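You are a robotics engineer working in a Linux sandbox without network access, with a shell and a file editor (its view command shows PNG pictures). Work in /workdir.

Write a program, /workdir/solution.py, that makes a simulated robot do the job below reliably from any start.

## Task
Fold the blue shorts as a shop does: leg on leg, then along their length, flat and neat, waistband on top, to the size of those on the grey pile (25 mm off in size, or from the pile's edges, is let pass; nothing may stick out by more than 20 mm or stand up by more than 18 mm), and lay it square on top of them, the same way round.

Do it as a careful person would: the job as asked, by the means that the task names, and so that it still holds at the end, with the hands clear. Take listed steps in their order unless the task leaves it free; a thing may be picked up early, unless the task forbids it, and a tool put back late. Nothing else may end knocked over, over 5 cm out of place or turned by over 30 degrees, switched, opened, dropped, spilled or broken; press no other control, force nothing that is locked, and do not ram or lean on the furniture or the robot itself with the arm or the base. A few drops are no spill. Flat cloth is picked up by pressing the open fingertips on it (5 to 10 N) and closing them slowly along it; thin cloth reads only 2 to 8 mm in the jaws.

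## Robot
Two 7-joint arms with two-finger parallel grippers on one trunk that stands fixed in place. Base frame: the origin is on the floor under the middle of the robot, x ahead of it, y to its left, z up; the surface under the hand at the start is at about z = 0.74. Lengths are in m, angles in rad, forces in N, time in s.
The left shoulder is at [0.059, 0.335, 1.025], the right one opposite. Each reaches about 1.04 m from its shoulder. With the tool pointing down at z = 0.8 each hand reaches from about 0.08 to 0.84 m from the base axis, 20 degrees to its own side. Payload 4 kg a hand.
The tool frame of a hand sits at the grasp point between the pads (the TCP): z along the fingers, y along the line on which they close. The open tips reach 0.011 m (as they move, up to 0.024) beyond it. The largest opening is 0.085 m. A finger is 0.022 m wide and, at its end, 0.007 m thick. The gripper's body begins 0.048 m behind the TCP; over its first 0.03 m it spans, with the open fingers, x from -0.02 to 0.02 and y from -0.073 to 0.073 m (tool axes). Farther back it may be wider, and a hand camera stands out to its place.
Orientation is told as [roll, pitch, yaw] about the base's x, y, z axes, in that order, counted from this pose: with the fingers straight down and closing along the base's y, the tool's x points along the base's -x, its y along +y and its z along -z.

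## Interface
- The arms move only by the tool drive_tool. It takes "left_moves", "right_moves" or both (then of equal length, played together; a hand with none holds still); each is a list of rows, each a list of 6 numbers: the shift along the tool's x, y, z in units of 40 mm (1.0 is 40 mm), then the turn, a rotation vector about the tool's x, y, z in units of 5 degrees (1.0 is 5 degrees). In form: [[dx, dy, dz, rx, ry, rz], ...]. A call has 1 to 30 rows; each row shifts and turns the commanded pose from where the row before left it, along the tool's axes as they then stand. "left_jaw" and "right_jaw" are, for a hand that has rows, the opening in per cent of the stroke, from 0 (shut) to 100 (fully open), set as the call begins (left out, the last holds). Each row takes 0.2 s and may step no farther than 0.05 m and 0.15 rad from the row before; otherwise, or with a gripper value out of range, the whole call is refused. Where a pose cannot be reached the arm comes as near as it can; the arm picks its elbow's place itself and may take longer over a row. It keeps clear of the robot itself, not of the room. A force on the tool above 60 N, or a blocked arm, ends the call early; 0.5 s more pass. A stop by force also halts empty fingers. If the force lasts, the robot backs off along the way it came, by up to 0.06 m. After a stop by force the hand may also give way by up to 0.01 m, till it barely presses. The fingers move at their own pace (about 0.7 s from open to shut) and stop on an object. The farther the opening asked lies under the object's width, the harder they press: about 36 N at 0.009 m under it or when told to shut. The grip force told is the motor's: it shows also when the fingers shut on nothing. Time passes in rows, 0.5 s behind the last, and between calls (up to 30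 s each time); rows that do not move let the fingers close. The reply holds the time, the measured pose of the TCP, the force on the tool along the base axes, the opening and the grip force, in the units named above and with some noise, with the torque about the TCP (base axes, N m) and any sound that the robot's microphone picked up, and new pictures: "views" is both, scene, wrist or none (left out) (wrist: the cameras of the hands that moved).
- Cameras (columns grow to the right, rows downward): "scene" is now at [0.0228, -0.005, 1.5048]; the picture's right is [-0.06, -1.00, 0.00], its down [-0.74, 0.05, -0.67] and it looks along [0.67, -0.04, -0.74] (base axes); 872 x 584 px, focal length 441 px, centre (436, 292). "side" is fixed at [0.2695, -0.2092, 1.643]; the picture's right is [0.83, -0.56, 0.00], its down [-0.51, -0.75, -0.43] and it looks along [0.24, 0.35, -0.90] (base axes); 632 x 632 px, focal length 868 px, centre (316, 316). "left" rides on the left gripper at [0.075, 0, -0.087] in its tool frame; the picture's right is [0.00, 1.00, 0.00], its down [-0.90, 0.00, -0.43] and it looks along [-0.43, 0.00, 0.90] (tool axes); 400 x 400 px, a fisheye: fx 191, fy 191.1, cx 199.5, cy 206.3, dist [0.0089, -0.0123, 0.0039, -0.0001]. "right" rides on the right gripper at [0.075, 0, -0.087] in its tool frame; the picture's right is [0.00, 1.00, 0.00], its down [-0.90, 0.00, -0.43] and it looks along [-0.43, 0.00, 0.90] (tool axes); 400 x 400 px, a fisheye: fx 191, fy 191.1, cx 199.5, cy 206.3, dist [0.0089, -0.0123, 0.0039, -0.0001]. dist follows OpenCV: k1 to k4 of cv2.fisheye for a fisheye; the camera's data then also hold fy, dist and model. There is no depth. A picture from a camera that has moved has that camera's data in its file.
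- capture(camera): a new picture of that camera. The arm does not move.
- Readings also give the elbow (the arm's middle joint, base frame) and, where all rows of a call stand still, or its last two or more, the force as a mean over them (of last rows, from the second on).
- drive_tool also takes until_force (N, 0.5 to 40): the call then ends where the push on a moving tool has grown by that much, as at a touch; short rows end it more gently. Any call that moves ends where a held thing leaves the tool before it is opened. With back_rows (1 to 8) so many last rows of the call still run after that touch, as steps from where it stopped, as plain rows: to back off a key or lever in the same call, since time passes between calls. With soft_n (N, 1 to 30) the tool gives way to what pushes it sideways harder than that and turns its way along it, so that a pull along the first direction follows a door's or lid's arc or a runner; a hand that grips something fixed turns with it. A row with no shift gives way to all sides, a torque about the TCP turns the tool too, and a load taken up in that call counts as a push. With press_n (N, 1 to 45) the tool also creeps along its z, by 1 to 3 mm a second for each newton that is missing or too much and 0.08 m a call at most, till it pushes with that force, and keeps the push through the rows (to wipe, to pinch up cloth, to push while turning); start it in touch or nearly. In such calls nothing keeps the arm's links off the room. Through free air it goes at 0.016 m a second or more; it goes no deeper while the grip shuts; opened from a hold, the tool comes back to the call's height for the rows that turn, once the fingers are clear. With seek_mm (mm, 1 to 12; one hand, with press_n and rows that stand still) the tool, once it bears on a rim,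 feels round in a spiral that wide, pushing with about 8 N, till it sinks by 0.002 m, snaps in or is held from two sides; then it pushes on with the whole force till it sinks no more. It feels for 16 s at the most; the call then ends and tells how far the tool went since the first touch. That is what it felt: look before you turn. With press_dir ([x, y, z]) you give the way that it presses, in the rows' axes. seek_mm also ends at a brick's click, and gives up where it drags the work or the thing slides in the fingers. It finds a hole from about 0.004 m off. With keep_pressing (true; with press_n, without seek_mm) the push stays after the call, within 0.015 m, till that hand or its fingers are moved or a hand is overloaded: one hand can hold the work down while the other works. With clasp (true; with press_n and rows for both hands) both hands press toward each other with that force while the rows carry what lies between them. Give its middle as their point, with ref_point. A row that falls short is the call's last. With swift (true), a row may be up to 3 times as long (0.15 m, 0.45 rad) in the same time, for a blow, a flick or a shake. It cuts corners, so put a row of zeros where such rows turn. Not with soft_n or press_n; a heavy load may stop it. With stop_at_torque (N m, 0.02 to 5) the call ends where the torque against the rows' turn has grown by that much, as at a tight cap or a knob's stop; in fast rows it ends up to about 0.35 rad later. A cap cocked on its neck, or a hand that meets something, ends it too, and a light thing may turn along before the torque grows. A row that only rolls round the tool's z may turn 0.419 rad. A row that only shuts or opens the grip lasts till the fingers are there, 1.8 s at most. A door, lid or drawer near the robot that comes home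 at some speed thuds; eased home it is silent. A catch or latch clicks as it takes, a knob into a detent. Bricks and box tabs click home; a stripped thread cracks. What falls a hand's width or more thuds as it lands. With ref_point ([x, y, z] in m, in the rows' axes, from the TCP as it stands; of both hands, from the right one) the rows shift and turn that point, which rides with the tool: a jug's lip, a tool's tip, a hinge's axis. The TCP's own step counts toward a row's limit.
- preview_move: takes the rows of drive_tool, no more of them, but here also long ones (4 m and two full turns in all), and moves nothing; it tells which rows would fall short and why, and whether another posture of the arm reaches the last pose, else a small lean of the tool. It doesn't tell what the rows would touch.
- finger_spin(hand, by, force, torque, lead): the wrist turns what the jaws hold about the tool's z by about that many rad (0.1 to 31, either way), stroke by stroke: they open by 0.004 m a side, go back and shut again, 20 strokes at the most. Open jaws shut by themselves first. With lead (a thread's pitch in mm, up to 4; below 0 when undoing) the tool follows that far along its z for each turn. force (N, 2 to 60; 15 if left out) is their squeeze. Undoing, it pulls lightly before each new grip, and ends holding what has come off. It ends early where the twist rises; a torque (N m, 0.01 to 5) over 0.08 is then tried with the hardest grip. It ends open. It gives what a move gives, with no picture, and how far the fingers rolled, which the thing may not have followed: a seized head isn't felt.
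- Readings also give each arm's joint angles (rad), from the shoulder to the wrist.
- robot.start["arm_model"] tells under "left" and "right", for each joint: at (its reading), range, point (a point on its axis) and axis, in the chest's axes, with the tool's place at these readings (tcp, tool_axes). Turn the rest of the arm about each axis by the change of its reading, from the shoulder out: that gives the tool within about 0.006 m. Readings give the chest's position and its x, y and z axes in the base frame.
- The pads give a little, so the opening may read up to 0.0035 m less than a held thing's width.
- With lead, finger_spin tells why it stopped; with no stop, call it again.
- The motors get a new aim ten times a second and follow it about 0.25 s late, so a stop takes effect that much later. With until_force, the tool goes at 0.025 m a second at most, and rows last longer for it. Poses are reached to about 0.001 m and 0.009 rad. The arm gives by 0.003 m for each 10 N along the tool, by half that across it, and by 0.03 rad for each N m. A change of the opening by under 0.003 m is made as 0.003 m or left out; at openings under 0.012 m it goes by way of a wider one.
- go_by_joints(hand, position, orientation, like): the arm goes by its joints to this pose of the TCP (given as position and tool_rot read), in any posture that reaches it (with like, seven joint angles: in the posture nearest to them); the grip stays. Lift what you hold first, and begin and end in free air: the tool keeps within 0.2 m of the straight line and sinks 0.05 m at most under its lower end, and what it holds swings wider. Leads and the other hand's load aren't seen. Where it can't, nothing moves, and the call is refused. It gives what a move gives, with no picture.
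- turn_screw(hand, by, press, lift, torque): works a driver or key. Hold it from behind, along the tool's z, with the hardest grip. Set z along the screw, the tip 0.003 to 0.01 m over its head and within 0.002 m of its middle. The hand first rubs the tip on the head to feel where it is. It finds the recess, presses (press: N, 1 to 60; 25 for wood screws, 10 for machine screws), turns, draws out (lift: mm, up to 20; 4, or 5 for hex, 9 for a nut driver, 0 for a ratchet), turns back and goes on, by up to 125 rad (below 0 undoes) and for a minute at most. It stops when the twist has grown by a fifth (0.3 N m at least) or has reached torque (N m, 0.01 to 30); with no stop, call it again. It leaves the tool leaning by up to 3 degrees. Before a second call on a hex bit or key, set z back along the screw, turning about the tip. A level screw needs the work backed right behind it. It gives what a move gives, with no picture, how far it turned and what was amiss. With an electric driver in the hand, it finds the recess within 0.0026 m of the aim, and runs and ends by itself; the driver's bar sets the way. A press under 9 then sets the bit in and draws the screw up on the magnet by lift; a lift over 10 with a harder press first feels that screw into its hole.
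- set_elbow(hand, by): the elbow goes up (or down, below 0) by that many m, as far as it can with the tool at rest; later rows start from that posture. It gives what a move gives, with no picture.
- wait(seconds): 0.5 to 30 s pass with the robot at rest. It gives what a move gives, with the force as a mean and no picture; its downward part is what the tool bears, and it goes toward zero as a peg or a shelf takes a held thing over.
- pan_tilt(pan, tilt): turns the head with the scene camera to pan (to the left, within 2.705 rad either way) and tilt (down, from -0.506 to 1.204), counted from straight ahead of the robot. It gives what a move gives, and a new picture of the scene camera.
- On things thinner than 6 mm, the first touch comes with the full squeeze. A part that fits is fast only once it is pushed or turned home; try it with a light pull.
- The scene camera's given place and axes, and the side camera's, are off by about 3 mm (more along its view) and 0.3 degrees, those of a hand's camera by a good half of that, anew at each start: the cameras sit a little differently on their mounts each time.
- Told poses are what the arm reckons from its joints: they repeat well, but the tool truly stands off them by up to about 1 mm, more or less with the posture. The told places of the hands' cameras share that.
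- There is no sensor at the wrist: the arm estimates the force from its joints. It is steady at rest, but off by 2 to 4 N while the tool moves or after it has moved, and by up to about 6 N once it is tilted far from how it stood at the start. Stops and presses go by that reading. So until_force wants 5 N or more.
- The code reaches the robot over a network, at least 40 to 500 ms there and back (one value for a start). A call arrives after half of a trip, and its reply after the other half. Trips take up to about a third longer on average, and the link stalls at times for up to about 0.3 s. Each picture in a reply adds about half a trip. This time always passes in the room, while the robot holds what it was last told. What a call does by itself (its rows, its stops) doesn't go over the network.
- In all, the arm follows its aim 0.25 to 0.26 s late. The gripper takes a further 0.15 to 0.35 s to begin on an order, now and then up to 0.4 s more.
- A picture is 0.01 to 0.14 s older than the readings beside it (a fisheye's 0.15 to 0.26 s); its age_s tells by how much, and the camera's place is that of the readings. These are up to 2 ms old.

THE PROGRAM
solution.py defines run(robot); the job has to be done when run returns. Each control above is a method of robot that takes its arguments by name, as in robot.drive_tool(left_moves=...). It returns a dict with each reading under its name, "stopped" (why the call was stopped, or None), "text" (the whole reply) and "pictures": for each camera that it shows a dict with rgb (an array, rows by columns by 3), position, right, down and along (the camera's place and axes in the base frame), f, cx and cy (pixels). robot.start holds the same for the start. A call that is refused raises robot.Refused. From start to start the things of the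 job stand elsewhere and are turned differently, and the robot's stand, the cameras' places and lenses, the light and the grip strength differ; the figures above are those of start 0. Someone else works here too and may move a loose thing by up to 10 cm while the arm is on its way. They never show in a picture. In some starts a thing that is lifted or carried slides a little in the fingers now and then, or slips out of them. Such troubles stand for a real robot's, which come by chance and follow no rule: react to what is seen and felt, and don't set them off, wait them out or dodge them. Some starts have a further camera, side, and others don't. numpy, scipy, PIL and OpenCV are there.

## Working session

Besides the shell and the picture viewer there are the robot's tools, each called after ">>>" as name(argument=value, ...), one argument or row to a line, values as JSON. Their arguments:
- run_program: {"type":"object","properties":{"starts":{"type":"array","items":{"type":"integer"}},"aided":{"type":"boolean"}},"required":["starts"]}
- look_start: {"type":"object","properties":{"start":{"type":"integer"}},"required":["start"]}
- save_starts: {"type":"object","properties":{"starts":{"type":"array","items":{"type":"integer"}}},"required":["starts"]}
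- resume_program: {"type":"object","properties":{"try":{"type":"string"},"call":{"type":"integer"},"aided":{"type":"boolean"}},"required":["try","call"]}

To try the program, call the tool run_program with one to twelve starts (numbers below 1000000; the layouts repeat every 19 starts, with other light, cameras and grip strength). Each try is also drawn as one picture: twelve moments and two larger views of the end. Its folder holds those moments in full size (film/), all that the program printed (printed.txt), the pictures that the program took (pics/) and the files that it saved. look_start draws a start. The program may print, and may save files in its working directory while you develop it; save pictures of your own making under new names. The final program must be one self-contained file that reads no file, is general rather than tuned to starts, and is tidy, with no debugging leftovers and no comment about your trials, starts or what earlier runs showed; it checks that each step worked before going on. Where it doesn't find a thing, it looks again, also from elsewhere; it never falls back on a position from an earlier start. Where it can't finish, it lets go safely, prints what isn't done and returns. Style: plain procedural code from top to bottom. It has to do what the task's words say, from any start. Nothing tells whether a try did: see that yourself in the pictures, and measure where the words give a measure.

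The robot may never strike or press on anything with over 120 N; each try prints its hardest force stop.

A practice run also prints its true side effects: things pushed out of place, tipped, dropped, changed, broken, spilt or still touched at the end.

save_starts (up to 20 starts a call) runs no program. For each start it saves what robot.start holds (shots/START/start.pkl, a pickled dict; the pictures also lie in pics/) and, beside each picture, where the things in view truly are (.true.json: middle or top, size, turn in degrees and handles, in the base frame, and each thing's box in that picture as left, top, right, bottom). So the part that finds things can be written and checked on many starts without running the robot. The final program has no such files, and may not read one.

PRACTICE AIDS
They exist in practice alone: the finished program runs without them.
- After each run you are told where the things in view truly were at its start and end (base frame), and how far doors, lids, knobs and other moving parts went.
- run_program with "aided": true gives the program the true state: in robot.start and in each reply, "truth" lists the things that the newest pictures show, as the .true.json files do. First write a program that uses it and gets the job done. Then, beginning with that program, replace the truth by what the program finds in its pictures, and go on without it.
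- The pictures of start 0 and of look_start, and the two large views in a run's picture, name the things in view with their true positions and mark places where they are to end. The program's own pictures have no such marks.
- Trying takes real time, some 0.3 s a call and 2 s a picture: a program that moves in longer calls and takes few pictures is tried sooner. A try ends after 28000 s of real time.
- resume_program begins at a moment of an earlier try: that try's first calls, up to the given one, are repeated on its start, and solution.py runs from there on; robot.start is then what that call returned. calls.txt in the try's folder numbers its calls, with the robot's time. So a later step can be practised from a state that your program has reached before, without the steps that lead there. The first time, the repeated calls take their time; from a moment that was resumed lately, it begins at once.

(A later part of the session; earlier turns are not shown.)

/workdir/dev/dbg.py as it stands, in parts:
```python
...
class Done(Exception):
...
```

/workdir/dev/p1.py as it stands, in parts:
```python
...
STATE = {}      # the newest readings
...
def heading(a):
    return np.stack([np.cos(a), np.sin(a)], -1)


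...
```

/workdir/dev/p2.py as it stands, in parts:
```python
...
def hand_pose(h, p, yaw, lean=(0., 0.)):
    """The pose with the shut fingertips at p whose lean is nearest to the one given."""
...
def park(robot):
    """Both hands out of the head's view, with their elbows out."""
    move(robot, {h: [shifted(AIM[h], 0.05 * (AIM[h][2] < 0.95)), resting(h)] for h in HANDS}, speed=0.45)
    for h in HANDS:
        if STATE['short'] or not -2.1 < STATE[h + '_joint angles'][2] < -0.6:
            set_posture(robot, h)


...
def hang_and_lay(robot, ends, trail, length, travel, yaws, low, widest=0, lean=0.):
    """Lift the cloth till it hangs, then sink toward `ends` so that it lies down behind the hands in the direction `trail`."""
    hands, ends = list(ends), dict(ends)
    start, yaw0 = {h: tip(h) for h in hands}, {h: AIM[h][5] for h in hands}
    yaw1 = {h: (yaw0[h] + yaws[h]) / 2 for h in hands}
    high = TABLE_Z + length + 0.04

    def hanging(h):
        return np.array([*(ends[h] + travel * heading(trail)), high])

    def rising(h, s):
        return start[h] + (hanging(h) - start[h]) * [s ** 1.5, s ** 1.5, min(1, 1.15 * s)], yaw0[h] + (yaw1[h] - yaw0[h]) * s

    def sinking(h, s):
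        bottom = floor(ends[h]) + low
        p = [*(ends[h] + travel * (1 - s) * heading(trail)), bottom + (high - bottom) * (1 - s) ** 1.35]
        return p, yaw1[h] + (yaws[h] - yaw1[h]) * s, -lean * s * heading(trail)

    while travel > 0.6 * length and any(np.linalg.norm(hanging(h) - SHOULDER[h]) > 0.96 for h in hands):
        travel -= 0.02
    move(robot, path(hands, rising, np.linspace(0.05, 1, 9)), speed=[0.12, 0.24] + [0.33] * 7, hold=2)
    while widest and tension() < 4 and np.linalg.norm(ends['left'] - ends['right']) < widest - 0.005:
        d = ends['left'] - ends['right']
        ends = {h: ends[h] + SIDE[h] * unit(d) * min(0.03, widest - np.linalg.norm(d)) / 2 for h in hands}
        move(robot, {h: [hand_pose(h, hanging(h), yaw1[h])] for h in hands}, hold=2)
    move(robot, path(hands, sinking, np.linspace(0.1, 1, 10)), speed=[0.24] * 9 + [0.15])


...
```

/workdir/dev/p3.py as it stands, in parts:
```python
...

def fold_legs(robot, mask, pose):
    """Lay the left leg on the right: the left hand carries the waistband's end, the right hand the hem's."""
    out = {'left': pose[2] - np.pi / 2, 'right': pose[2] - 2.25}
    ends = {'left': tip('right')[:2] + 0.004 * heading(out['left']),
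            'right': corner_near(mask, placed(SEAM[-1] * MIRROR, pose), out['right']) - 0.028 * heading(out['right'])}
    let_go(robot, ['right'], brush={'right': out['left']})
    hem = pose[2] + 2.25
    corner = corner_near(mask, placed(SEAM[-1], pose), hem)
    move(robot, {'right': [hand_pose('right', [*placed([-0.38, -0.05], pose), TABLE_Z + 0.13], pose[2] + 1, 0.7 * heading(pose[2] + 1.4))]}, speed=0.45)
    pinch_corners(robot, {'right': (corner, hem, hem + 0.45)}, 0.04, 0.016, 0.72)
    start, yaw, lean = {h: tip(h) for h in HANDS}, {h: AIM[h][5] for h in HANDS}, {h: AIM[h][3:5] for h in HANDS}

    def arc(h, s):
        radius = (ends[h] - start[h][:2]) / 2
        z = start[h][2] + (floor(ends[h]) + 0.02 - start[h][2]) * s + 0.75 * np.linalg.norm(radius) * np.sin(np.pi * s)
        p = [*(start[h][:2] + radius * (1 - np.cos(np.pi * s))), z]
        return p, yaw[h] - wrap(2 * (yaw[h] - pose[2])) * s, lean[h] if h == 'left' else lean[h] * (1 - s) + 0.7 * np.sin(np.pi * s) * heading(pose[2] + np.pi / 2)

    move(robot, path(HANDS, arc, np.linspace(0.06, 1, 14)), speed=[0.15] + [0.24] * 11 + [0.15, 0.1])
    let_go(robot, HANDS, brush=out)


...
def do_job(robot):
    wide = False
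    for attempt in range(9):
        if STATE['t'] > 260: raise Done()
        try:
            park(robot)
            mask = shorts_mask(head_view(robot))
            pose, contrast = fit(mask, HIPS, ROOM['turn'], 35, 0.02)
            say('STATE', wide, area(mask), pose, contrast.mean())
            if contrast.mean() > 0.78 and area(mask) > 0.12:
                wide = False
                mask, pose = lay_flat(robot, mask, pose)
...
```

>>> run_program(
  starts=[0,3,4,6,7,9,10,11,12,13,14,17],
  aided=true,
)

```text
start 0: the program ran to its end; ended at 175 s after 81 calls; force stops 0; side effects: none; picture: runs/012_start0/film.png
truly, at the start (base frame, m): blue shorts middle [0.492, -0.053, 0.769], its own corners (two of the hem, then the upper outer ends) [[0.429, 0.019, 0.748], [0.402, -0.095, 0.741], [0.562, -0.084, 0.742], [0.478, 0.045, 0.745]], the middle of its top edge [0.581, 0.02, 0.742], 20% lying open; folded grey shorts middle [0.49, -0.463, 0.764], turned -97.0 degrees; folded grey shorts middle [0.483, -0.467, 0.748], turned -100.0 degrees
truly, at the end (base frame, m): blue shorts middle [0.492, -0.053, 0.769], its own corners (two of the hem, then the upper outer ends) [[0.429, 0.019, 0.748], [0.402, -0.095, 0.741], [0.562, -0.084, 0.742], [0.478, 0.045, 0.745]], the middle of its top edge [0.581, 0.02, 0.742], 20% lying open; folded grey shorts middle [0.49, -0.463, 0.764], turned -97.0 degrees; folded grey shorts middle [0.483, -0.467, 0.748], turned -100.0 degrees

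start 3: the program ran to its end; ended at 191 s after 88 calls; force stops 0; side effects: none; picture: runs/012_start3/film.png
truly, at the start (base frame, m): blue shorts middle [0.528, -0.225, 0.769], its own corners (two of the hem, then the upper outer ends) [[0.457, -0.162, 0.748], [0.444, -0.278, 0.741], [0.602, -0.248, 0.742], [0.502, -0.13, 0.745]], the middle of its top edge [0.608, -0.142, 0.742], 20% lying open
truly, at the end (base frame, m): blue shorts middle [0.528, -0.225, 0.769], its own corners (two of the hem, then the upper outer ends) [[0.457, -0.162, 0.748], [0.444, -0.278, 0.741], [0.602, -0.248, 0.742], [0.502, -0.13, 0.745]], the middle of its top edge [0.608, -0.142, 0.742], 20% lying open; folded grey shorts middle [0.586, -0.747, 0.764], turned -105.0 degrees; folded grey shorts middle [0.584, -0.747, 0.748], turned -107.0 degrees

start 4: the program ran to its end; ended at 183 s after 80 calls; force stops 0; side effects: none; picture: runs/012_start4/film.png
truly, at the start (base frame, m): blue shorts middle [0.48, -0.085, 0.769], its own corners (two of the hem, then the upper outer ends) [[0.454, 0.006, 0.748], [0.381, -0.085, 0.741], [0.53, -0.144, 0.742], [0.509, 0.009, 0.745]], the middle of its top edge [0.592, -0.058, 0.742], 20% lying open; folded grey shorts middle [0.409, -0.483, 0.764], turned -91.0 degrees; folded grey shorts middle [0.401, -0.494, 0.748], turned -94.0 degrees
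truly, at the end (base frame, m): blue shorts middle [0.48, -0.085, 0.769], its own corners (two of the hem, then the upper outer ends) [[0.454, 0.006, 0.748], [0.381, -0.085, 0.741], [0.53, -0.144, 0.742], [0.509, 0.009, 0.745]], the middle of its top edge [0.592, -0.058, 0.742], 20% lying open; folded grey shorts middle [0.409, -0.483, 0.764], turned -91.0 degrees; folded grey shorts middle [0.401, -0.494, 0.748], turned -94.0 degrees

start 6: the program ran to its end; ended at 186 s after 78 calls; force stops 0; side effects: none; picture: runs/012_start6/film.png
truly, at the start (base frame, m): blue shorts middle [0.411, -0.197, 0.769], its own corners (two of the hem, then the upper outer ends) [[0.36, -0.117, 0.748], [0.316, -0.226, 0.741], [0.476, -0.239, 0.742], [0.412, -0.098, 0.745]], the middle of its top edge [0.51, -0.139, 0.742], 20% lying open; folded grey shorts middle [0.504, -0.535, 0.764], turned -70.0 degrees; folded grey shorts middle [0.496, -0.536, 0.748], turned -73.0 degrees
truly, at the end (base frame, m): blue shorts middle [0.411, -0.197, 0.769], its own corners (two of the hem, then the upper outer ends) [[0.36, -0.117, 0.748], [0.316, -0.226, 0.741], [0.476, -0.239, 0.742], [0.412, -0.098, 0.745]], the middle of its top edge [0.51, -0.139, 0.742], 20% lying open; folded grey shorts middle [0.504, -0.535, 0.764], turned -70.0 degrees; folded grey shorts middle [0.496, -0.536, 0.748], turned -73.0 degrees

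start 7: the program ran to its end; ended at 189 s after 81 calls; force stops 0; side effects: none; picture: runs/012_start7/film.png
truly, at the start (base frame, m): blue shorts middle [0.508, -0.066, 0.769], its own corners (two of the hem, then the upper outer ends) [[0.438, -0.002, 0.748], [0.424, -0.119, 0.741], [0.581, -0.089, 0.742], [0.483, 0.029, 0.745]], the middle of its top edge [0.589, 0.017, 0.742], 20% lying open; folded grey shorts middle [0.455, -0.498, 0.764], turned -98.0 degrees; folded grey shorts middle [0.448, -0.501, 0.748], turned -101.0 degrees
truly, at the end (base frame, m): blue shorts middle [0.508, -0.066, 0.769], its own corners (two of the hem, then the upper outer ends) [[0.438, -0.002, 0.748], [0.424, -0.119, 0.741], [0.581, -0.089, 0.742], [0.483, 0.029, 0.745]], the middle of its top edge [0.589, 0.017, 0.742], 20% lying open; folded grey shorts middle [0.455, -0.498, 0.764], turned -98.0 degrees; folded grey shorts middle [0.448, -0.501, 0.748], turned -101.0 degrees

start 9: the program ran to its end; ended at 198 s after 78 calls; force stops 0; side effects: none; picture: runs/012_start9/film.png
truly, at the start (base frame, m): blue shorts middle [0.575, 0.184, 0.769], its own corners (two of the hem, then the upper outer ends) [[0.542, 0.274, 0.748], [0.476, 0.177, 0.741], [0.629, 0.13, 0.742], [0.597, 0.281, 0.745]], the middle of its top edge [0.684, 0.22, 0.742], 20% lying open; folded grey shorts middle [0.588, -0.185, 0.764], turned -79.0 degrees; folded grey shorts middle [0.585, -0.191, 0.748], turned -82.0 degrees
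truly, at the end (base frame, m): blue shorts middle [0.575, 0.184, 0.769], its own corners (two of the hem, then the upper outer ends) [[0.542, 0.274, 0.748], [0.476, 0.177, 0.741], [0.629, 0.13, 0.742], [0.597, 0.281, 0.745]], the middle of its top edge [0.684, 0.22, 0.742], 20% lying open

start 10: the program ran to its end; ended at 195 s after 86 calls; force stops 0; side effects: none; picture: runs/012_start10/film.png
truly, at the start (base frame, m): blue shorts middle [0.677, -0.214, 0.769], its own corners (two of the hem, then the upper outer ends) [[0.609, -0.148, 0.748], [0.591, -0.264, 0.741], [0.75, -0.239, 0.742], [0.655, -0.118, 0.745]], the middle of its top edge [0.76, -0.134, 0.742], 20% lying open
truly, at the end (base frame, m): blue shorts middle [0.677, -0.214, 0.769], its own corners (two of the hem, then the upper outer ends) [[0.609, -0.148, 0.748], [0.591, -0.264, 0.741], [0.75, -0.239, 0.742], [0.655, -0.118, 0.745]], the middle of its top edge [0.76, -0.134, 0.742], 20% lying open

start 11: the program ran to its end; ended at 196 s after 89 calls; force stops 0; side effects: none; picture: runs/012_start11/film.png
truly, at the start (base frame, m): blue shorts middle [0.554, -0.176, 0.769], its own corners (two of the hem, then the upper outer ends) [[0.484, -0.112, 0.748], [0.47, -0.229, 0.741], [0.628, -0.199, 0.742], [0.529, -0.081, 0.745]], the middle of its top edge [0.634, -0.093, 0.742], 20% lying open
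truly, at the end (base frame, m): blue shorts middle [0.554, -0.176, 0.769], its own corners (two of the hem, then the upper outer ends) [[0.484, -0.112, 0.748], [0.47, -0.229, 0.741], [0.628, -0.199, 0.742], [0.529, -0.081, 0.745]], the middle of its top edge [0.634, -0.093, 0.742], 20% lying open; folded grey shorts middle [0.648, -0.611, 0.764], turned -98.0 degrees; folded grey shorts middle [0.642, -0.614, 0.748], turned -101.0 degrees

start 12: the program ran to its end; ended at 189 s after 90 calls; force stops 0; side effects: none; picture: runs/012_start12/film.png
truly, at the start (base frame, m): blue shorts middle [0.649, -0.239, 0.769], its own corners (two of the hem, then the upper outer ends) [[0.574, -0.181, 0.748], [0.569, -0.298, 0.741], [0.724, -0.257, 0.742], [0.617, -0.146, 0.745]], the middle of its top edge [0.723, -0.151, 0.742], 20% lying open
truly, at the end (base frame, m): blue shorts middle [0.649, -0.239, 0.769], its own corners (two of the hem, then the upper outer ends) [[0.574, -0.181, 0.748], [0.569, -0.298, 0.741], [0.724, -0.257, 0.742], [0.617, -0.146, 0.745]], the middle of its top edge [0.723, -0.151, 0.742], 20% lying open; folded grey shorts middle [0.638, -0.619, 0.764], turned -107.0 degrees; folded grey shorts middle [0.637, -0.618, 0.748], turned -110.0 degrees

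start 13: the program ran to its end; ended at 183 s after 78 calls; force stops 0; side effects: none; picture: runs/012_start13/film.png
truly, at the start (base frame, m): blue shorts middle [0.589, 0.291, 0.769], its own corners (two of the hem, then the upper outer ends) [[0.551, 0.378, 0.748], [0.491, 0.278, 0.741], [0.646, 0.24, 0.742], [0.605, 0.389, 0.745]], the middle of its top edge [0.696, 0.334, 0.742], 20% lying open; folded grey shorts middle [0.643, -0.095, 0.764], turned -84.0 degrees; folded grey shorts middle [0.638, -0.106, 0.748], turned -87.0 degrees
truly, at the end (base frame, m): blue shorts middle [0.589, 0.291, 0.769], its own corners (two of the hem, then the upper outer ends) [[0.551, 0.378, 0.748], [0.491, 0.278, 0.741], [0.646, 0.24, 0.742], [0.605, 0.389, 0.745]], the middle of its top edge [0.696, 0.334, 0.742], 20% lying open

start 14: the program ran to its end; ended at 200 s after 78 calls; force stops 0; side effects: none; picture: runs/012_start14/film.png
truly, at the start (base frame, m): blue shorts middle [0.608, -0.139, 0.769], its own corners (two of the hem, then the upper outer ends) [[0.55, -0.063, 0.748], [0.516, -0.176, 0.741], [0.676, -0.174, 0.742], [0.6, -0.04, 0.745]], the middle of its top edge [0.702, -0.071, 0.742], 20% lying open; folded grey shorts middle [0.689, -0.47, 0.764], turned -66.0 degrees; folded grey shorts middle [0.677, -0.468, 0.748], turned -68.0 degrees
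truly, at the end (base frame, m): blue shorts middle [0.608, -0.139, 0.769], its own corners (two of the hem, then the upper outer ends) [[0.55, -0.063, 0.748], [0.516, -0.176, 0.741], [0.676, -0.174, 0.742], [0.6, -0.04, 0.745]], the middle of its top edge [0.702, -0.071, 0.742], 20% lying open; folded grey shorts middle [0.689, -0.47, 0.764], turned -66.0 degrees

start 17: the program ran to its end; ended at 174 s after 78 calls; force stops 0; side effects: none; picture: runs/012_start17/film.png
truly, at the start (base frame, m): blue shorts middle [0.494, 0.295, 0.769], its own corners (two of the hem, then the upper outer ends) [[0.444, 0.376, 0.748], [0.398, 0.268, 0.741], [0.558, 0.252, 0.742], [0.497, 0.394, 0.745]], the middle of its top edge [0.594, 0.351, 0.742], 20% lying open; folded grey shorts middle [0.475, -0.107, 0.764], turned -112.0 degrees; folded grey shorts middle [0.477, -0.103, 0.748], turned -115.0 degrees
truly, at the end (base frame, m): blue shorts middle [0.494, 0.295, 0.769], its own corners (two of the hem, then the upper outer ends) [[0.444, 0.376, 0.748], [0.398, 0.268, 0.741], [0.558, 0.252, 0.742], [0.497, 0.394, 0.745]], the middle of its top edge [0.594, 0.351, 0.742], 20% lying open
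```

```bash
cd /workdir; for s in 0 3 4 6 7 9 10 11 12 13 14 17; do echo "== $s"; grep -h "SHORT\|LOST\|NO P\|END\|GOAL\| ! " runs/012_start$s/log.txt | cut -c1-230 | head -9; done
```

```text
== 0
[58|127.5| 146] GOAL [0.497, -0.463, -0.135] 0 0.07
== 3
[54|131.6| 147]      ! right hand out of reach, approached as far as the arm can: row 6 (row 6: joint 1 at its end (1 is at the shoulder); short by 0.009 m and 0.0 rad)
[54|131.6| 147] SHORT ('left', [0.537, -0.043, 1.074, 0.024, -0.019, -0.669]) ('right', [0.538, -0.699, 1.074, 0.024, -0.018, -0.649])
[58|139.4| 155] GOAL [0.607, -0.446, -0.25] 0.3 0.035
[60|146.3| 166]      ! right hand out of reach, approached as far as the arm can: row 10 (row 10: joint 1 at its end (1 is at the shoulder); short by 0.007 m and 0.017 rad)
[60|146.3| 166] SHORT ('left', [0.787, -0.352, 1.055, 1.079, -0.919, -2.202]) ('right', [0.742, -0.575, 1.074, 0.388, -0.099, -1.821])
[61|147.7| 168]      ! right hand out of reach, approached as far as the arm can: row 1 (row 1: joint 1 at its end (1 is at the shoulder); short by 0.02 m and 0.017 rad)
[61|147.7| 168] SHORT ('left', [0.521, -0.289, 0.815, 0.08, -0.279, -1.84]) ('right', [0.469, -0.505, 0.816, 0.0, -0.0, -1.821])
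[71|167.3| 191]      ! right hand out of reach, approached as far as the arm can: row 8 (row 8: joint 1 at its end (1 is at the shoulder); short by 0.015 m and 0.0 rad)
[71|167.3| 191] SHORT ('right', [0.577, -0.87, 0.813, -0.089, -0.349, -1.822])
== 4
[58|136.8| 162] GOAL [0.414, -0.483, -0.038] 0 0.07
== 6
[58|133.8| 158] GOAL [0.514, -0.533, 0.346] 0 0.07
== 7
[58|136.1| 164] GOAL [0.463, -0.497, -0.151] 0 0.07
== 9
[58|141.5| 161] GOAL [0.598, -0.193, 0.175] 0 0.07
== 10
[58|126.2| 140] GOAL [0.698, -0.383, -0.109] 0.22 0.035
== 11
[58|127.6| 153] GOAL [0.65, -0.431, -0.145] 0.18 0.035
== 12
[58|121.2| 135] GOAL [0.672, -0.359, -0.322] 0.26 0.035
== 13
[59|140.2| 157] GOAL [0.654, -0.107, 0.086] 0 0.07
== 14
[58|141.0| 165] GOAL [0.698, -0.467, 0.414] 0 0.07
== 17
[59|132.2| 149] GOAL [0.473, -0.109, -0.429] 0 0.07
```

```bash
cd /workdir && grep -v "PIC\|TRUTH" runs/012_start3/log.txt | sed -n '38,75p' | sed -e 's/\[-\?[0-9.]*, -\?[0-9.]*, -\?[0-9.]*\], \(0\.[0-9]*\), /\1 /g' | cut -c1-260; for s in 0 4 6 7 9 13 14 17; do echo "== $s"; grep -A8 GOAL runs/012_start$s/log.txt | grep drive | sed -e 's/\[-\?[0-9.]*, -\?[0-9.]*, -\?[0-9.]*\], \(0\.[0-9]*\), /\1 /g' | cut -c1-220 | sed -n 3p; done
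```

```text
[34| 86.8|  96]   drive 7 swift=True  ('l', [0.38, 0.57, 1.08, 0.0, 0.0, 0.0], 0.04 [-1.5, -1.6, -0.1]) ('r', [0.38, -0.57, 1.08, 0.0, 0.0, 0.0], 0.04 [-1.5, -1.2, 0.2])
[35| 86.8|  98] STATE True 0.211 [0.761, -0.098, 0.0] 0.997
[36| 90.5| 102]   drive 9 views=wrist left_ja=47 right_j=47 swift=True  ('l', [0.748, 0.061, 0.862, 0.113, -0.113, -0.785], 0.04 [0.1, -1.2, 0.2]) ('r', [0.745, -0.261, 0.862, 0.0, 0.0, 0.785], 0.04 [-0.1, -0.9, 0.4])
[36| 90.5| 102] pinch ('left', [0.759, 0.079], [0.76, 0.08]) ('right', [0.759, -0.275], [0.76, -0.276])
[37| 92.3| 103]   drive 3   ('l', [0.75, 0.062, 0.862, 0.113, -0.113, -0.785], 0.04 [0.1, -1.2, 0.2]) ('r', [0.746, -0.262, 0.862, 0.0, 0.0, 0.785], 0.04 [-0.1, -0.9, 0.4])
[38| 93.5| 104]   drive 2   ('l', [0.75, 0.062, 0.862, 0.113, -0.113, -0.785], 0.04 [0.1, -1.2, 0.2]) ('r', [0.746, -0.262, 0.862, 0.0, 0.0, 0.785], 0.04 [-0.1, -0.9, 0.4])
[39| 95.2| 106]   drive 1 left_ja=0 right_j=0  ('l', [0.75, 0.062, 0.862, 0.113, -0.113, -0.785], 0.0 [0.1, -1.2, 0.2]) ('r', [0.746, -0.262, 0.862, 0.0, 0.0, 0.785], 0.0 [-0.1, -0.9, 0.4])
[40| 99.6| 110]   drive 15 swift=True  ('l', [0.236, 0.172, 1.234, -0.025, -0.114, -0.785], 0.0 [-0.9, -2.2, -0.5]) ('r', [0.236, -0.133, 1.234, -0.037, 0.111, 0.785], 0.0 [-1.1, -2.1, -0.2])
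[41|103.8| 115]   drive 16   ('l', [0.77, 0.17, 0.862, 0.65, -0.0, -0.785], 0.0 [-0.2, -0.9, -0.5]) ('r', [0.77, -0.13, 0.862, 0.65, -0.0, 0.785], 0.0 [-2.4, -2.4, 1.1])
[42|103.8| 116] FLAT [0.804, 0.02, 0.0] 0.994 0.21 [0.001, 0.001, 0.001, 0.001]
[43|106.0| 117]   drive 1 right_j=47  ('r', [0.77, -0.13, 0.862, 0.65, -0.0, 0.785], 0.04 [-2.4, -2.4, 1.1])
[44|107.8| 119]   drive 5   ('r', [0.746, -0.175, 0.862, 0.65, -0.0, 0.785], 0.04 [-2.5, -2.5, 1.3])
[45|109.7| 121]   drive 5 swift=True  ('r', [0.422, -0.046, 0.889, 0.119, 0.69, 1.0], 0.04 [-2.7, -2.8, 2.0])
[46|112.3| 125]   drive 5 views=wrist right_j=47 swift=True  ('r', [0.389, 0.304, 0.862, 0.307, 0.651, 1.13], 0.04 [-2.0, -2.9, 1.4])
[46|112.3| 125] pinch ('right', [0.381, 0.323], [0.38, 0.324])
[47|113.9| 126]   drive 3   ('r', [0.387, 0.306, 0.862, 0.307, 0.651, 1.13], 0.04 [-2.0, -2.9, 1.4])
[48|115.1| 128]   drive 2   ('r', [0.387, 0.306, 0.862, 0.307, 0.651, 1.13], 0.04 [-2.0, -2.9, 1.4])
[49|116.9| 129]   drive 1 right_j=0  ('r', [0.387, 0.306, 0.862, 0.307, 0.651, 1.13], 0.0 [-2.0, -2.9, 1.4])
[50|124.1| 137]   drive 30   ('l', [0.77, -0.133, 0.862, 0.675, -0.016, 0.749], 0.0 [0.5, -0.9, -2.0]) ('r', [0.399, -0.262, 0.862, 0.007, 0.066, -1.076], 0.0 [-2.2, -1.9, -0.3])
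[51|125.3| 139]   drive 2   ('l', [0.77, -0.134, 0.862, 0.675, -0.016, 0.786], 0.0 [0.5, -0.9, -2.0]) ('r', [0.399, -0.263, 0.862, -0.0, 0.0, -1.129], 0.0 [-2.2, -1.9, -0.4])
[52|127.0| 141]   drive 1 left_ja=47 right_j=47  ('l', [0.77, -0.134, 0.862, 0.675, -0.016, 0.786], 0.04 [0.5, -0.9, -2.0]) ('r', [0.399, -0.263, 0.862, -0.0, 0.0, -1.129], 0.04 [-2.1, -1.9, -0.4])
[53|128.8| 142]   drive 5   ('l', [0.745, -0.178, 0.862, 0.675, -0.016, 0.786], 0.04 [0.6, -0.9, -2.0]) ('r', [0.371, -0.298, 0.874, -0.0, 0.0, -1.129], 0.04 [-2.2, -1.8, -0.3])
[54|131.6| 147]   drive 9 views=wrist swift=True  ('l', [0.588, -0.078, 1.018, 0.181, -0.017, -0.305], 0.04 [0.4, -1.2, -0.8]) ('r', [0.493, -0.59, 1.021, 0.015, -0.012, -0.775], 0.04 [-3.1, -1.6, 0.5])
[54|131.6| 147]      ! right hand out of reach, approached as far as the arm can: row 6 (row 6: joint 1 at its end (1 is at the shoulder); short by 0.009 m and 0.0 rad)
[54|131.6| 147] SHORT ('left', [0.537, -0.043, 1.074, 0.024, -0.019, -0.669]) ('right', [0.538, -0.699, 1.074, 0.024, -0.018, -0.649])
[54|131.6| 147] pile [0.593, -0.746, -0.25] 0.275 [0.586, -0.747, -0.262]
[54|131.6| 147] HALF [0.804, 0.02, 0.002] 0.995 0.105 [-0.454, -0.305] [-0.0, 0.0]
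[55|134.7| 151]   drive 7 views=wrist left_ja=41 right_j=41 swift=True  ('l', [0.527, -0.016, 0.862, 0.0, -0.2, -1.569], 0.0348 [-0.0, -1.5, 0.2]) ('r', [0.528, -0.226, 0.862, 0.0, -0.0, -1.569], 0.0348 [-2.2, -1.4, -0.8])
[56|136.5| 152]   drive 3   ('l', [0.527, -0.016, 0.862, 0.0, -0.2, -1.569], 0.0348 [-0.0, -1.5, 0.2]) ('r', [0.528, -0.226, 0.862, 0.0, -0.0, -1.569], 0.0348 [-2.2, -1.4, -0.8])
[57|137.7| 153]   drive 2   ('l', [0.527, -0.016, 0.862, 0.0, -0.2, -1.569], 0.0348 [-0.0, -1.5, 0.2]) ('r', [0.528, -0.226, 0.862, 0.0, -0.0, -1.569], 0.0348 [-2.2, -1.4, -0.8])
[58|139.4| 155]   drive 1 left_ja=0 right_j=0  ('l', [0.527, -0.016, 0.862, 0.0, -0.2, -1.569], 0.0 [-0.0, -1.5, 0.2]) ('r', [0.528, -0.226, 0.862, 0.0, -0.0, -1.569], 0.0 [-2.2, -1.4, -0.8])
[58|139.4| 155] GOAL [0.607, -0.446, -0.25] 0.3 0.035
[59|143.0| 161]   drive 9   ('l', [0.527, -0.016, 1.085, 0.0, -0.2, -1.569], 0.0 [0.1, -1.6, 0.4]) ('r', [0.528, -0.226, 1.086, 0.0, -0.0, -1.569], 0.0 [-2.3, -1.5, -1.1])
[60|146.3| 166]   drive 21   ('l', [0.72, -0.266, 1.073, 0.61, -0.651, -1.962], 0.0 [0.4, -1.5, 0.8]) ('r', [0.686, -0.48, 1.082, 0.18, -0.034, -1.756], 0.0 [-3.1, -1.6, -1.1])
[60|146.3| 166]      ! right hand out of reach, approached as far as the arm can: row 10 (row 10: joint 1 at its end (1 is at the shoulder); short by 0.007 m and 0.017 rad)
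[60|146.3| 166] SHORT ('left', [0.787, -0.352, 1.055, 1.079, -0.919, -2.202]) ('right', [0.742, -0.575, 1.074, 0.388, -0.099, -1.821])
[61|147.7| 168]   drive 19   ('l', [0.729, -0.284, 1.063, 0.674, -0.687, -1.994], 0.0 [0.4, -1.4, 0.8]) ('r', [0.687, -0.483, 1.08, 0.18, -0.034, -1.756], 0.0 [-3.1, -1.6, -1.1])
[61|147.7| 168]      ! right hand out of reach, approached as far as the arm can: row 1 (row 1: joint 1 at its end (1 is at the shoulder); short by 0.02 m and 0.017 rad)
== 0
[61|138.5| 157]   drive 16   ('l', [0.396, -0.319, 0.862, -0.027, -0.198, -1.706], 0.0 [0.8, -1.1, 0.4]) ('r', [0.366, -0.537, 0.862, 0.0, -0.0, -1.706], 0.0 [-0.5, 0.2, -1.0])
== 4
[61|149.5| 176]   drive 18   ('l', [0.302, -0.349, 0.862, 0.19, -0.209, -1.629], 0.0 [1.0, -1.0, -0.1]) ('r', [0.282, -0.578, 0.862, 0.769, 0.415, -1.438], 0.0 [-2.1, -0.7, 0.4])
== 6
[61|144.8| 172]   drive 14   ('l', [0.358, -0.445, 0.862, 0.386, -0.397, -1.288], 0.0 [-1.6, -2.3, 0.3]) ('r', [0.42, -0.654, 0.862, 0.752, 0.272, -1.224], 0.0 [-1.3, -0.1, 0.9])
== 7
[61|148.3| 178]   drive 20   ('l', [0.355, -0.347, 0.862, 0.384, -0.372, -1.791], 0.0 [-1.6, -2.4, 1.0]) ('r', [0.315, -0.578, 0.862, 0.761, 0.382, -1.542], 0.0 [-1.4, 0.1, 0.8])
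== 9
[61|152.0| 175]   drive 15   ('l', [0.443, -0.089, 0.862, 0.712, -0.039, -1.451], 0.0 [1.5, 0.4, -0.5]) ('r', [0.489, -0.31, 0.862, 0.304, 0.261, -1.36], 0.0 [-0.3, -0.1, -0.6])
== 13
[62|149.9| 168]   drive 14   ('l', [0.532, 0.013, 0.862, 0.017, -0.199, -1.485], 0.0 [-2.3, -2.4, 1.5]) ('r', [0.551, -0.207, 0.862, 0.0, -0.0, -1.485], 0.0 [0.7, 0.7, -1.3])
== 14
[61|152.8| 180]   drive 16   ('l', [0.539, -0.385, 0.862, 0.241, -0.549, -1.157], 0.0 [0.7, -1.0, -0.1]) ('r', [0.628, -0.586, 0.862, 0.0, -0.0, -1.157], 0.0 [-0.1, 0.8, -0.4])
== 17
[62|142.9| 159]   drive 15   ('l', [0.417, 0.057, 0.862, 0.275, -0.238, -2.017], 0.0 [-1.7, -1.9, 2.6]) ('r', [0.34, -0.156, 0.862, -0.268, 0.463, -2.069], 0.0 [0.1, -0.0, -1.7])
```

```bash
cd /workdir && python3 - <<'EOF'
p='dev/p2.py'; s=open(p).read()
s=s.replace('''[s ** 1.5, s ** 1.5, min(1, 1.15 * s)], yaw0[h] + (yaw1[h] - yaw0[h]) * s
''','''[s ** 1.5, s ** 1.5, min(1, 1.15 * s)], yaw0[h] + (yaw1[h] - yaw0[h]) * s, leaning_at(0) * s
''')
s=s.replace('''(yaws[h] - yaw1[h]) * s, -lean * s * heading(trail)''','''(yaws[h] - yaw1[h]) * s, leaning_at(s)''')
s=s.replace('''    def rising(h, s):''','''    def leaning_at(s):
        return lean * (0.6 - 1.6 * s) * heading(trail)

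    def rising(h, s):''')
s=s.replace("[hand_pose(h, hanging(h), yaw1[h])]","[hand_pose(h, hanging(h), yaw1[h], leaning_at(0))]")
open(p,'w').write(s)
p='dev/p3.py'; s=open(p).read()
s=s.replace('''                fold_legs(robot, mask, pose)
''','''                fold_legs(robot, mask, pose)
                park(robot)
''')
s=s.replace("if STATE['t'] > 260: raise Done()","if STATE['t'] > 215: raise Done()")
open(p,'w').write(s)
EOF
(cat dev/dbg.py dev/p1.py dev/p2.py dev/p3.py dev/dry.py; echo "FLOOR = 0.") > solution.py; OMP_NUM_THREADS=1 python3 dev/t_dry.py 0 10 17 | grep -v CLOSE; cat dev/dbg.py dev/p1.py dev/p2.py dev/p3.py > solution.py
```

```text
0 t=153 calls 81
    [59|109.9|   2] GOAL [0.49, -0.463, -0.122] 0 0.07
10 t=167 calls 84
    [59|109.9|   3] GOAL [0.692, -0.402, -0.105] 0.2 0.035
17 t=157 calls 97
    [39| 69.0|   1] NO POSE left [0.235, 0.39, 1.21] -0.786
    [39| 69.0|   1] LOST out of reach
    [47| 81.3|   1] NO POSE left [0.235, 0.39, 1.21] -0.786
    [47| 81.3|   1] LOST out of reach
    [55| 93.6|   1] NO POSE left [0.235, 0.39, 1.21] -0.786
    [55| 93.6|   1] LOST out of reach
    [63|105.9|   2] NO POSE left [0.235, 0.39, 1.21] -0.786
    [63|105.9|   2] LOST out of reach
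    [71|118.2|   2] NO POSE left [0.235, 0.39, 1.21] -0.786
    [71|118.2|   2] LOST out of reach
    [79|130.5|   2] NO POSE left [0.235, 0.39, 1.21] -0.786
    [79|130.5|   2] LOST out of reach
    [87|142.8|   2] NO POSE left [0.235, 0.39, 1.21] -0.786
    [87|142.8|   2] LOST out of reach
    [95|155.1|   2] NO POSE left [0.235, 0.39, 1.21] -0.786
    [95|155.1|   2] LOST out of reach
```

>>> run_program(
  starts=[0,4,7,8,18,6,16,11,3,10,9,13],
  aided=true,
)

```text
start 0: the program ran to its end; ended at 331 s after 138 calls; force stops 0; side effects: none; picture: runs/013_start0/film.png
truly, at the start (base frame, m): blue shorts middle [0.492, -0.053, 0.769], its own corners (two of the hem, then the upper outer ends) [[0.429, 0.019, 0.748], [0.402, -0.095, 0.741], [0.562, -0.084, 0.742], [0.478, 0.045, 0.745]], the middle of its top edge [0.581, 0.02, 0.742], 20% lying open; folded grey shorts middle [0.49, -0.463, 0.764], turned -97.0 degrees; folded grey shorts middle [0.483, -0.467, 0.748], turned -100.0 degrees
truly, at the end (base frame, m): blue shorts middle [0.526, -0.416, 0.783], its own corners (two of the hem, then the upper outer ends) [[0.529, -0.51, 0.773], [0.646, -0.351, 0.759], [0.717, -0.349, 0.744], [0.627, -0.538, 0.788]], the middle of its top edge [0.68, -0.397, 0.758], 32% lying open; folded grey shorts middle [0.49, -0.463, 0.764], turned -97.0 degrees; folded grey shorts middle [0.483, -0.467, 0.748], turned -100.0 degrees

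start 4: the program ran to its end; ended at 230 s after 91 calls; force stops 0; side effects: none; picture: runs/013_start4/film.png
truly, at the start (base frame, m): blue shorts middle [0.48, -0.085, 0.769], its own corners (two of the hem, then the upper outer ends) [[0.454, 0.006, 0.748], [0.381, -0.085, 0.741], [0.53, -0.144, 0.742], [0.509, 0.009, 0.745]], the middle of its top edge [0.592, -0.058, 0.742], 20% lying open; folded grey shorts middle [0.409, -0.483, 0.764], turned -91.0 degrees; folded grey shorts middle [0.401, -0.494, 0.748], turned -94.0 degrees
truly, at the end (base frame, m): blue shorts middle [0.535, 0.041, 0.747], its own corners (two of the hem, then the upper outer ends) [[0.353, -0.243, 0.766], [0.33, 0.33, 0.761], [0.74, 0.228, 0.749], [0.752, -0.141, 0.75]], the middle of its top edge [0.755, 0.044, 0.75], 70% lying open; folded grey shorts middle [0.409, -0.483, 0.764], turned -91.0 degrees; folded grey shorts middle [0.401, -0.494, 0.748], turned -94.0 degrees

start 7: the program ran to its end; ended at 248 s after 98 calls; force stops 0; side effects: none; picture: runs/013_start7/film.png
truly, at the start (base frame, m): blue shorts middle [0.508, -0.066, 0.769], its own corners (two of the hem, then the upper outer ends) [[0.438, -0.002, 0.748], [0.424, -0.119, 0.741], [0.581, -0.089, 0.742], [0.483, 0.029, 0.745]], the middle of its top edge [0.589, 0.017, 0.742], 20% lying open; folded grey shorts middle [0.455, -0.498, 0.764], turned -98.0 degrees; folded grey shorts middle [0.448, -0.501, 0.748], turned -101.0 degrees
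truly, at the end (base frame, m): blue shorts middle [0.578, 0.104, 0.744], its own corners (two of the hem, then the upper outer ends) [[0.349, -0.196, 0.75], [0.344, 0.38, 0.759], [0.797, 0.272, 0.745], [0.799, -0.074, 0.75]], the middle of its top edge [0.814, 0.114, 0.752], 92% lying open

start 8: the program ran to its end; ended at 238 s after 82 calls; force stops 0; side effects: none; picture: runs/013_start8/film.png
truly, at the start (base frame, m): blue shorts middle [0.532, 0.148, 0.769], its own corners (two of the hem, then the upper outer ends) [[0.48, 0.227, 0.748], [0.437, 0.118, 0.741], [0.597, 0.107, 0.742], [0.531, 0.246, 0.745]], the middle of its top edge [0.63, 0.208, 0.742], 20% lying open
truly, at the end (base frame, m): blue shorts middle [0.602, -0.351, 0.779], its own corners (two of the hem, then the upper outer ends) [[0.594, -0.534, 0.784], [0.751, -0.153, 0.749], [0.773, -0.297, 0.779], [0.63, -0.497, 0.81]], the middle of its top edge [0.614, -0.322, 0.801], 44% lying open; folded grey shorts middle [0.564, -0.405, 0.764], turned -100.0 degrees; folded grey shorts middle [0.559, -0.407, 0.748], turned -103.0 degrees

start 18: the program ran to its end; ended at 245 s after 99 calls; force stops 0; side effects: none; picture: runs/013_start18/film.png
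truly, at the start (base frame, m): blue shorts middle [0.556, -0.093, 0.769], its own corners (two of the hem, then the upper outer ends) [[0.476, -0.041, 0.748], [0.482, -0.159, 0.741], [0.633, -0.103, 0.742], [0.515, -0.003, 0.745]], the middle of its top edge [0.622, 0.003, 0.742], 20% lying open; folded grey shorts middle [0.618, -0.442, 0.764], turned -90.0 degrees; folded grey shorts middle [0.61, -0.455, 0.748], turned -93.0 degrees
truly, at the end (base frame, m): blue shorts middle [0.537, 0.057, 0.748], its own corners (two of the hem, then the upper outer ends) [[0.829, -0.067, 0.753], [0.418, 0.376, 0.751], [0.642, 0.043, 0.788], [0.423, -0.214, 0.758]], the middle of its top edge [0.535, -0.095, 0.749], 58% lying open; folded grey shorts middle [0.618, -0.442, 0.764], turned -90.0 degrees; folded grey shorts middle [0.61, -0.455, 0.748], turned -93.0 degrees

start 6: the program ran to its end; ended at 220 s after 86 calls; force stops 1, the hardest at 60 N; side effects: none; picture: runs/013_start6/film.png
truly, at the start (base frame, m): blue shorts middle [0.411, -0.197, 0.769], its own corners (two of the hem, then the upper outer ends) [[0.36, -0.117, 0.748], [0.316, -0.226, 0.741], [0.476, -0.239, 0.742], [0.412, -0.098, 0.745]], the middle of its top edge [0.51, -0.139, 0.742], 20% lying open; folded grey shorts middle [0.504, -0.535, 0.764], turned -70.0 degrees; folded grey shorts middle [0.496, -0.536, 0.748], turned -73.0 degrees
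truly, at the end (base frame, m): blue shorts middle [0.57, -0.141, 0.762], its own corners (two of the hem, then the upper outer ends) [[0.586, -0.244, 0.741], [0.422, -0.081, 0.744], [0.506, -0.204, 0.809], [0.728, -0.287, 0.759]], the middle of its top edge [0.621, -0.247, 0.786], 31% lying open

start 16: the program ran to its end; ended at 228 s after 95 calls; force stops 0; side effects: none; picture: runs/013_start16/film.png
truly, at the start (base frame, m): blue shorts middle [0.608, -0.16, 0.769], its own corners (two of the hem, then the upper outer ends) [[0.578, -0.069, 0.748], [0.509, -0.164, 0.741], [0.661, -0.216, 0.742], [0.633, -0.064, 0.745]], the middle of its top edge [0.719, -0.127, 0.742], 20% lying open; folded grey shorts middle [0.646, -0.542, 0.764], turned -101.0 degrees; folded grey shorts middle [0.641, -0.544, 0.748], turned -104.0 degrees
truly, at the end (base frame, m): blue shorts middle [0.48, -0.022, 0.754], its own corners (two of the hem, then the upper outer ends) [[0.376, 0.353, 0.763], [0.418, -0.3, 0.742], [0.585, -0.232, 0.784], [0.434, -0.079, 0.742]], the middle of its top edge [0.474, -0.143, 0.766], 43% lying open; folded grey shorts middle [0.646, -0.542, 0.764], turned -101.0 degrees; folded grey shorts middle [0.641, -0.544, 0.748], turned -104.0 degrees

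start 11: the program ran to its end; ended at 146 s after 73 calls; force stops 0; side effects: none; picture: runs/013_start11/film.png
truly, at the start (base frame, m): blue shorts middle [0.554, -0.176, 0.769], its own corners (two of the hem, then the upper outer ends) [[0.484, -0.112, 0.748], [0.47, -0.229, 0.741], [0.628, -0.199, 0.742], [0.529, -0.081, 0.745]], the middle of its top edge [0.634, -0.093, 0.742], 20% lying open
truly, at the end (base frame, m): blue shorts middle [0.607, 0.024, 0.748], its own corners (two of the hem, then the upper outer ends) [[0.416, 0.311, 0.766], [0.387, -0.29, 0.751], [0.778, -0.096, 0.742], [0.787, 0.195, 0.741]], the middle of its top edge [0.729, 0.032, 0.742], 69% lying open

start 3: the program ran to its end; ended at 224 s after 83 calls; force stops 0; side effects: none; picture: runs/013_start3/film.png
truly, at the start (base frame, m): blue shorts middle [0.528, -0.225, 0.769], its own corners (two of the hem, then the upper outer ends) [[0.457, -0.162, 0.748], [0.444, -0.278, 0.741], [0.602, -0.248, 0.742], [0.502, -0.13, 0.745]], the middle of its top edge [0.608, -0.142, 0.742], 20% lying open
truly, at the end (base frame, m): blue shorts middle [0.643, -0.366, 0.758], its own corners (two of the hem, then the upper outer ends) [[0.762, -0.273, 0.741], [0.566, -0.553, 0.747], [0.75, -0.473, 0.778], [0.757, -0.352, 0.751]], the middle of its top edge [0.789, -0.383, 0.765], 35% lying open; folded grey shorts middle [0.586, -0.747, 0.764], turned -105.0 degrees; folded grey shorts middle [0.584, -0.747, 0.748], turned -107.0 degrees

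start 10: the program ran to its end; ended at 254 s after 113 calls; force stops 0; side effects: none; picture: runs/013_start10/film.png
truly, at the start (base frame, m): blue shorts middle [0.677, -0.214, 0.769], its own corners (two of the hem, then the upper outer ends) [[0.609, -0.148, 0.748], [0.591, -0.264, 0.741], [0.75, -0.239, 0.742], [0.655, -0.118, 0.745]], the middle of its top edge [0.76, -0.134, 0.742], 20% lying open
truly, at the end (base frame, m): blue shorts middle [0.681, 0.039, 0.747], its own corners (two of the hem, then the upper outer ends) [[0.488, -0.273, 0.759], [0.452, 0.322, 0.766], [0.865, 0.236, 0.749], [0.922, -0.113, 0.752]], the middle of its top edge [0.904, 0.061, 0.742], 73% lying open; folded grey shorts middle [0.711, -0.601, 0.764], turned -96.0 degrees; folded grey shorts middle [0.703, -0.606, 0.748], turned -98.0 degrees

start 9: the program ran to its end; ended at 224 s after 89 calls; force stops 0; side effects: none; picture: runs/013_start9/film.png
truly, at the start (base frame, m): blue shorts middle [0.575, 0.184, 0.769], its own corners (two of the hem, then the upper outer ends) [[0.542, 0.274, 0.748], [0.476, 0.177, 0.741], [0.629, 0.13, 0.742], [0.597, 0.281, 0.745]], the middle of its top edge [0.684, 0.22, 0.742], 20% lying open; folded grey shorts middle [0.588, -0.185, 0.764], turned -79.0 degrees; folded grey shorts middle [0.585, -0.191, 0.748], turned -82.0 degrees
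truly, at the end (base frame, m): blue shorts middle [0.553, 0.341, 0.748], its own corners (two of the hem, then the upper outer ends) [[0.419, 0.069, 0.744], [0.362, 0.635, 0.758], [0.782, 0.473, 0.752], [0.732, 0.149, 0.757]], the middle of its top edge [0.764, 0.314, 0.744], 70% lying open; folded grey shorts middle [0.588, -0.185, 0.764], turned -79.0 degrees; folded grey shorts middle [0.585, -0.191, 0.748], turned -82.0 degrees

start 13: the program ran to its end; ended at 221 s after 87 calls; force stops 0; side effects: none; picture: runs/013_start13/film.png
truly, at the start (base frame, m): blue shorts middle [0.589, 0.291, 0.769], its own corners (two of the hem, then the upper outer ends) [[0.551, 0.378, 0.748], [0.491, 0.278, 0.741], [0.646, 0.24, 0.742], [0.605, 0.389, 0.745]], the middle of its top edge [0.696, 0.334, 0.742], 20% lying open; folded grey shorts middle [0.643, -0.095, 0.764], turned -84.0 degrees; folded grey shorts middle [0.638, -0.106, 0.748], turned -87.0 degrees
truly, at the end (base frame, m): blue shorts middle [0.59, 0.436, 0.747], its own corners (two of the hem, then the upper outer ends) [[0.382, 0.123, 0.769], [0.384, 0.734, 0.758], [0.792, 0.611, 0.755], [0.793, 0.275, 0.75]], the middle of its top edge [0.807, 0.445, 0.748], 70% lying open; folded grey shorts middle [0.643, -0.095, 0.764], turned -84.0 degrees; folded grey shorts middle [0.638, -0.106, 0.748], turned -87.0 degrees
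```

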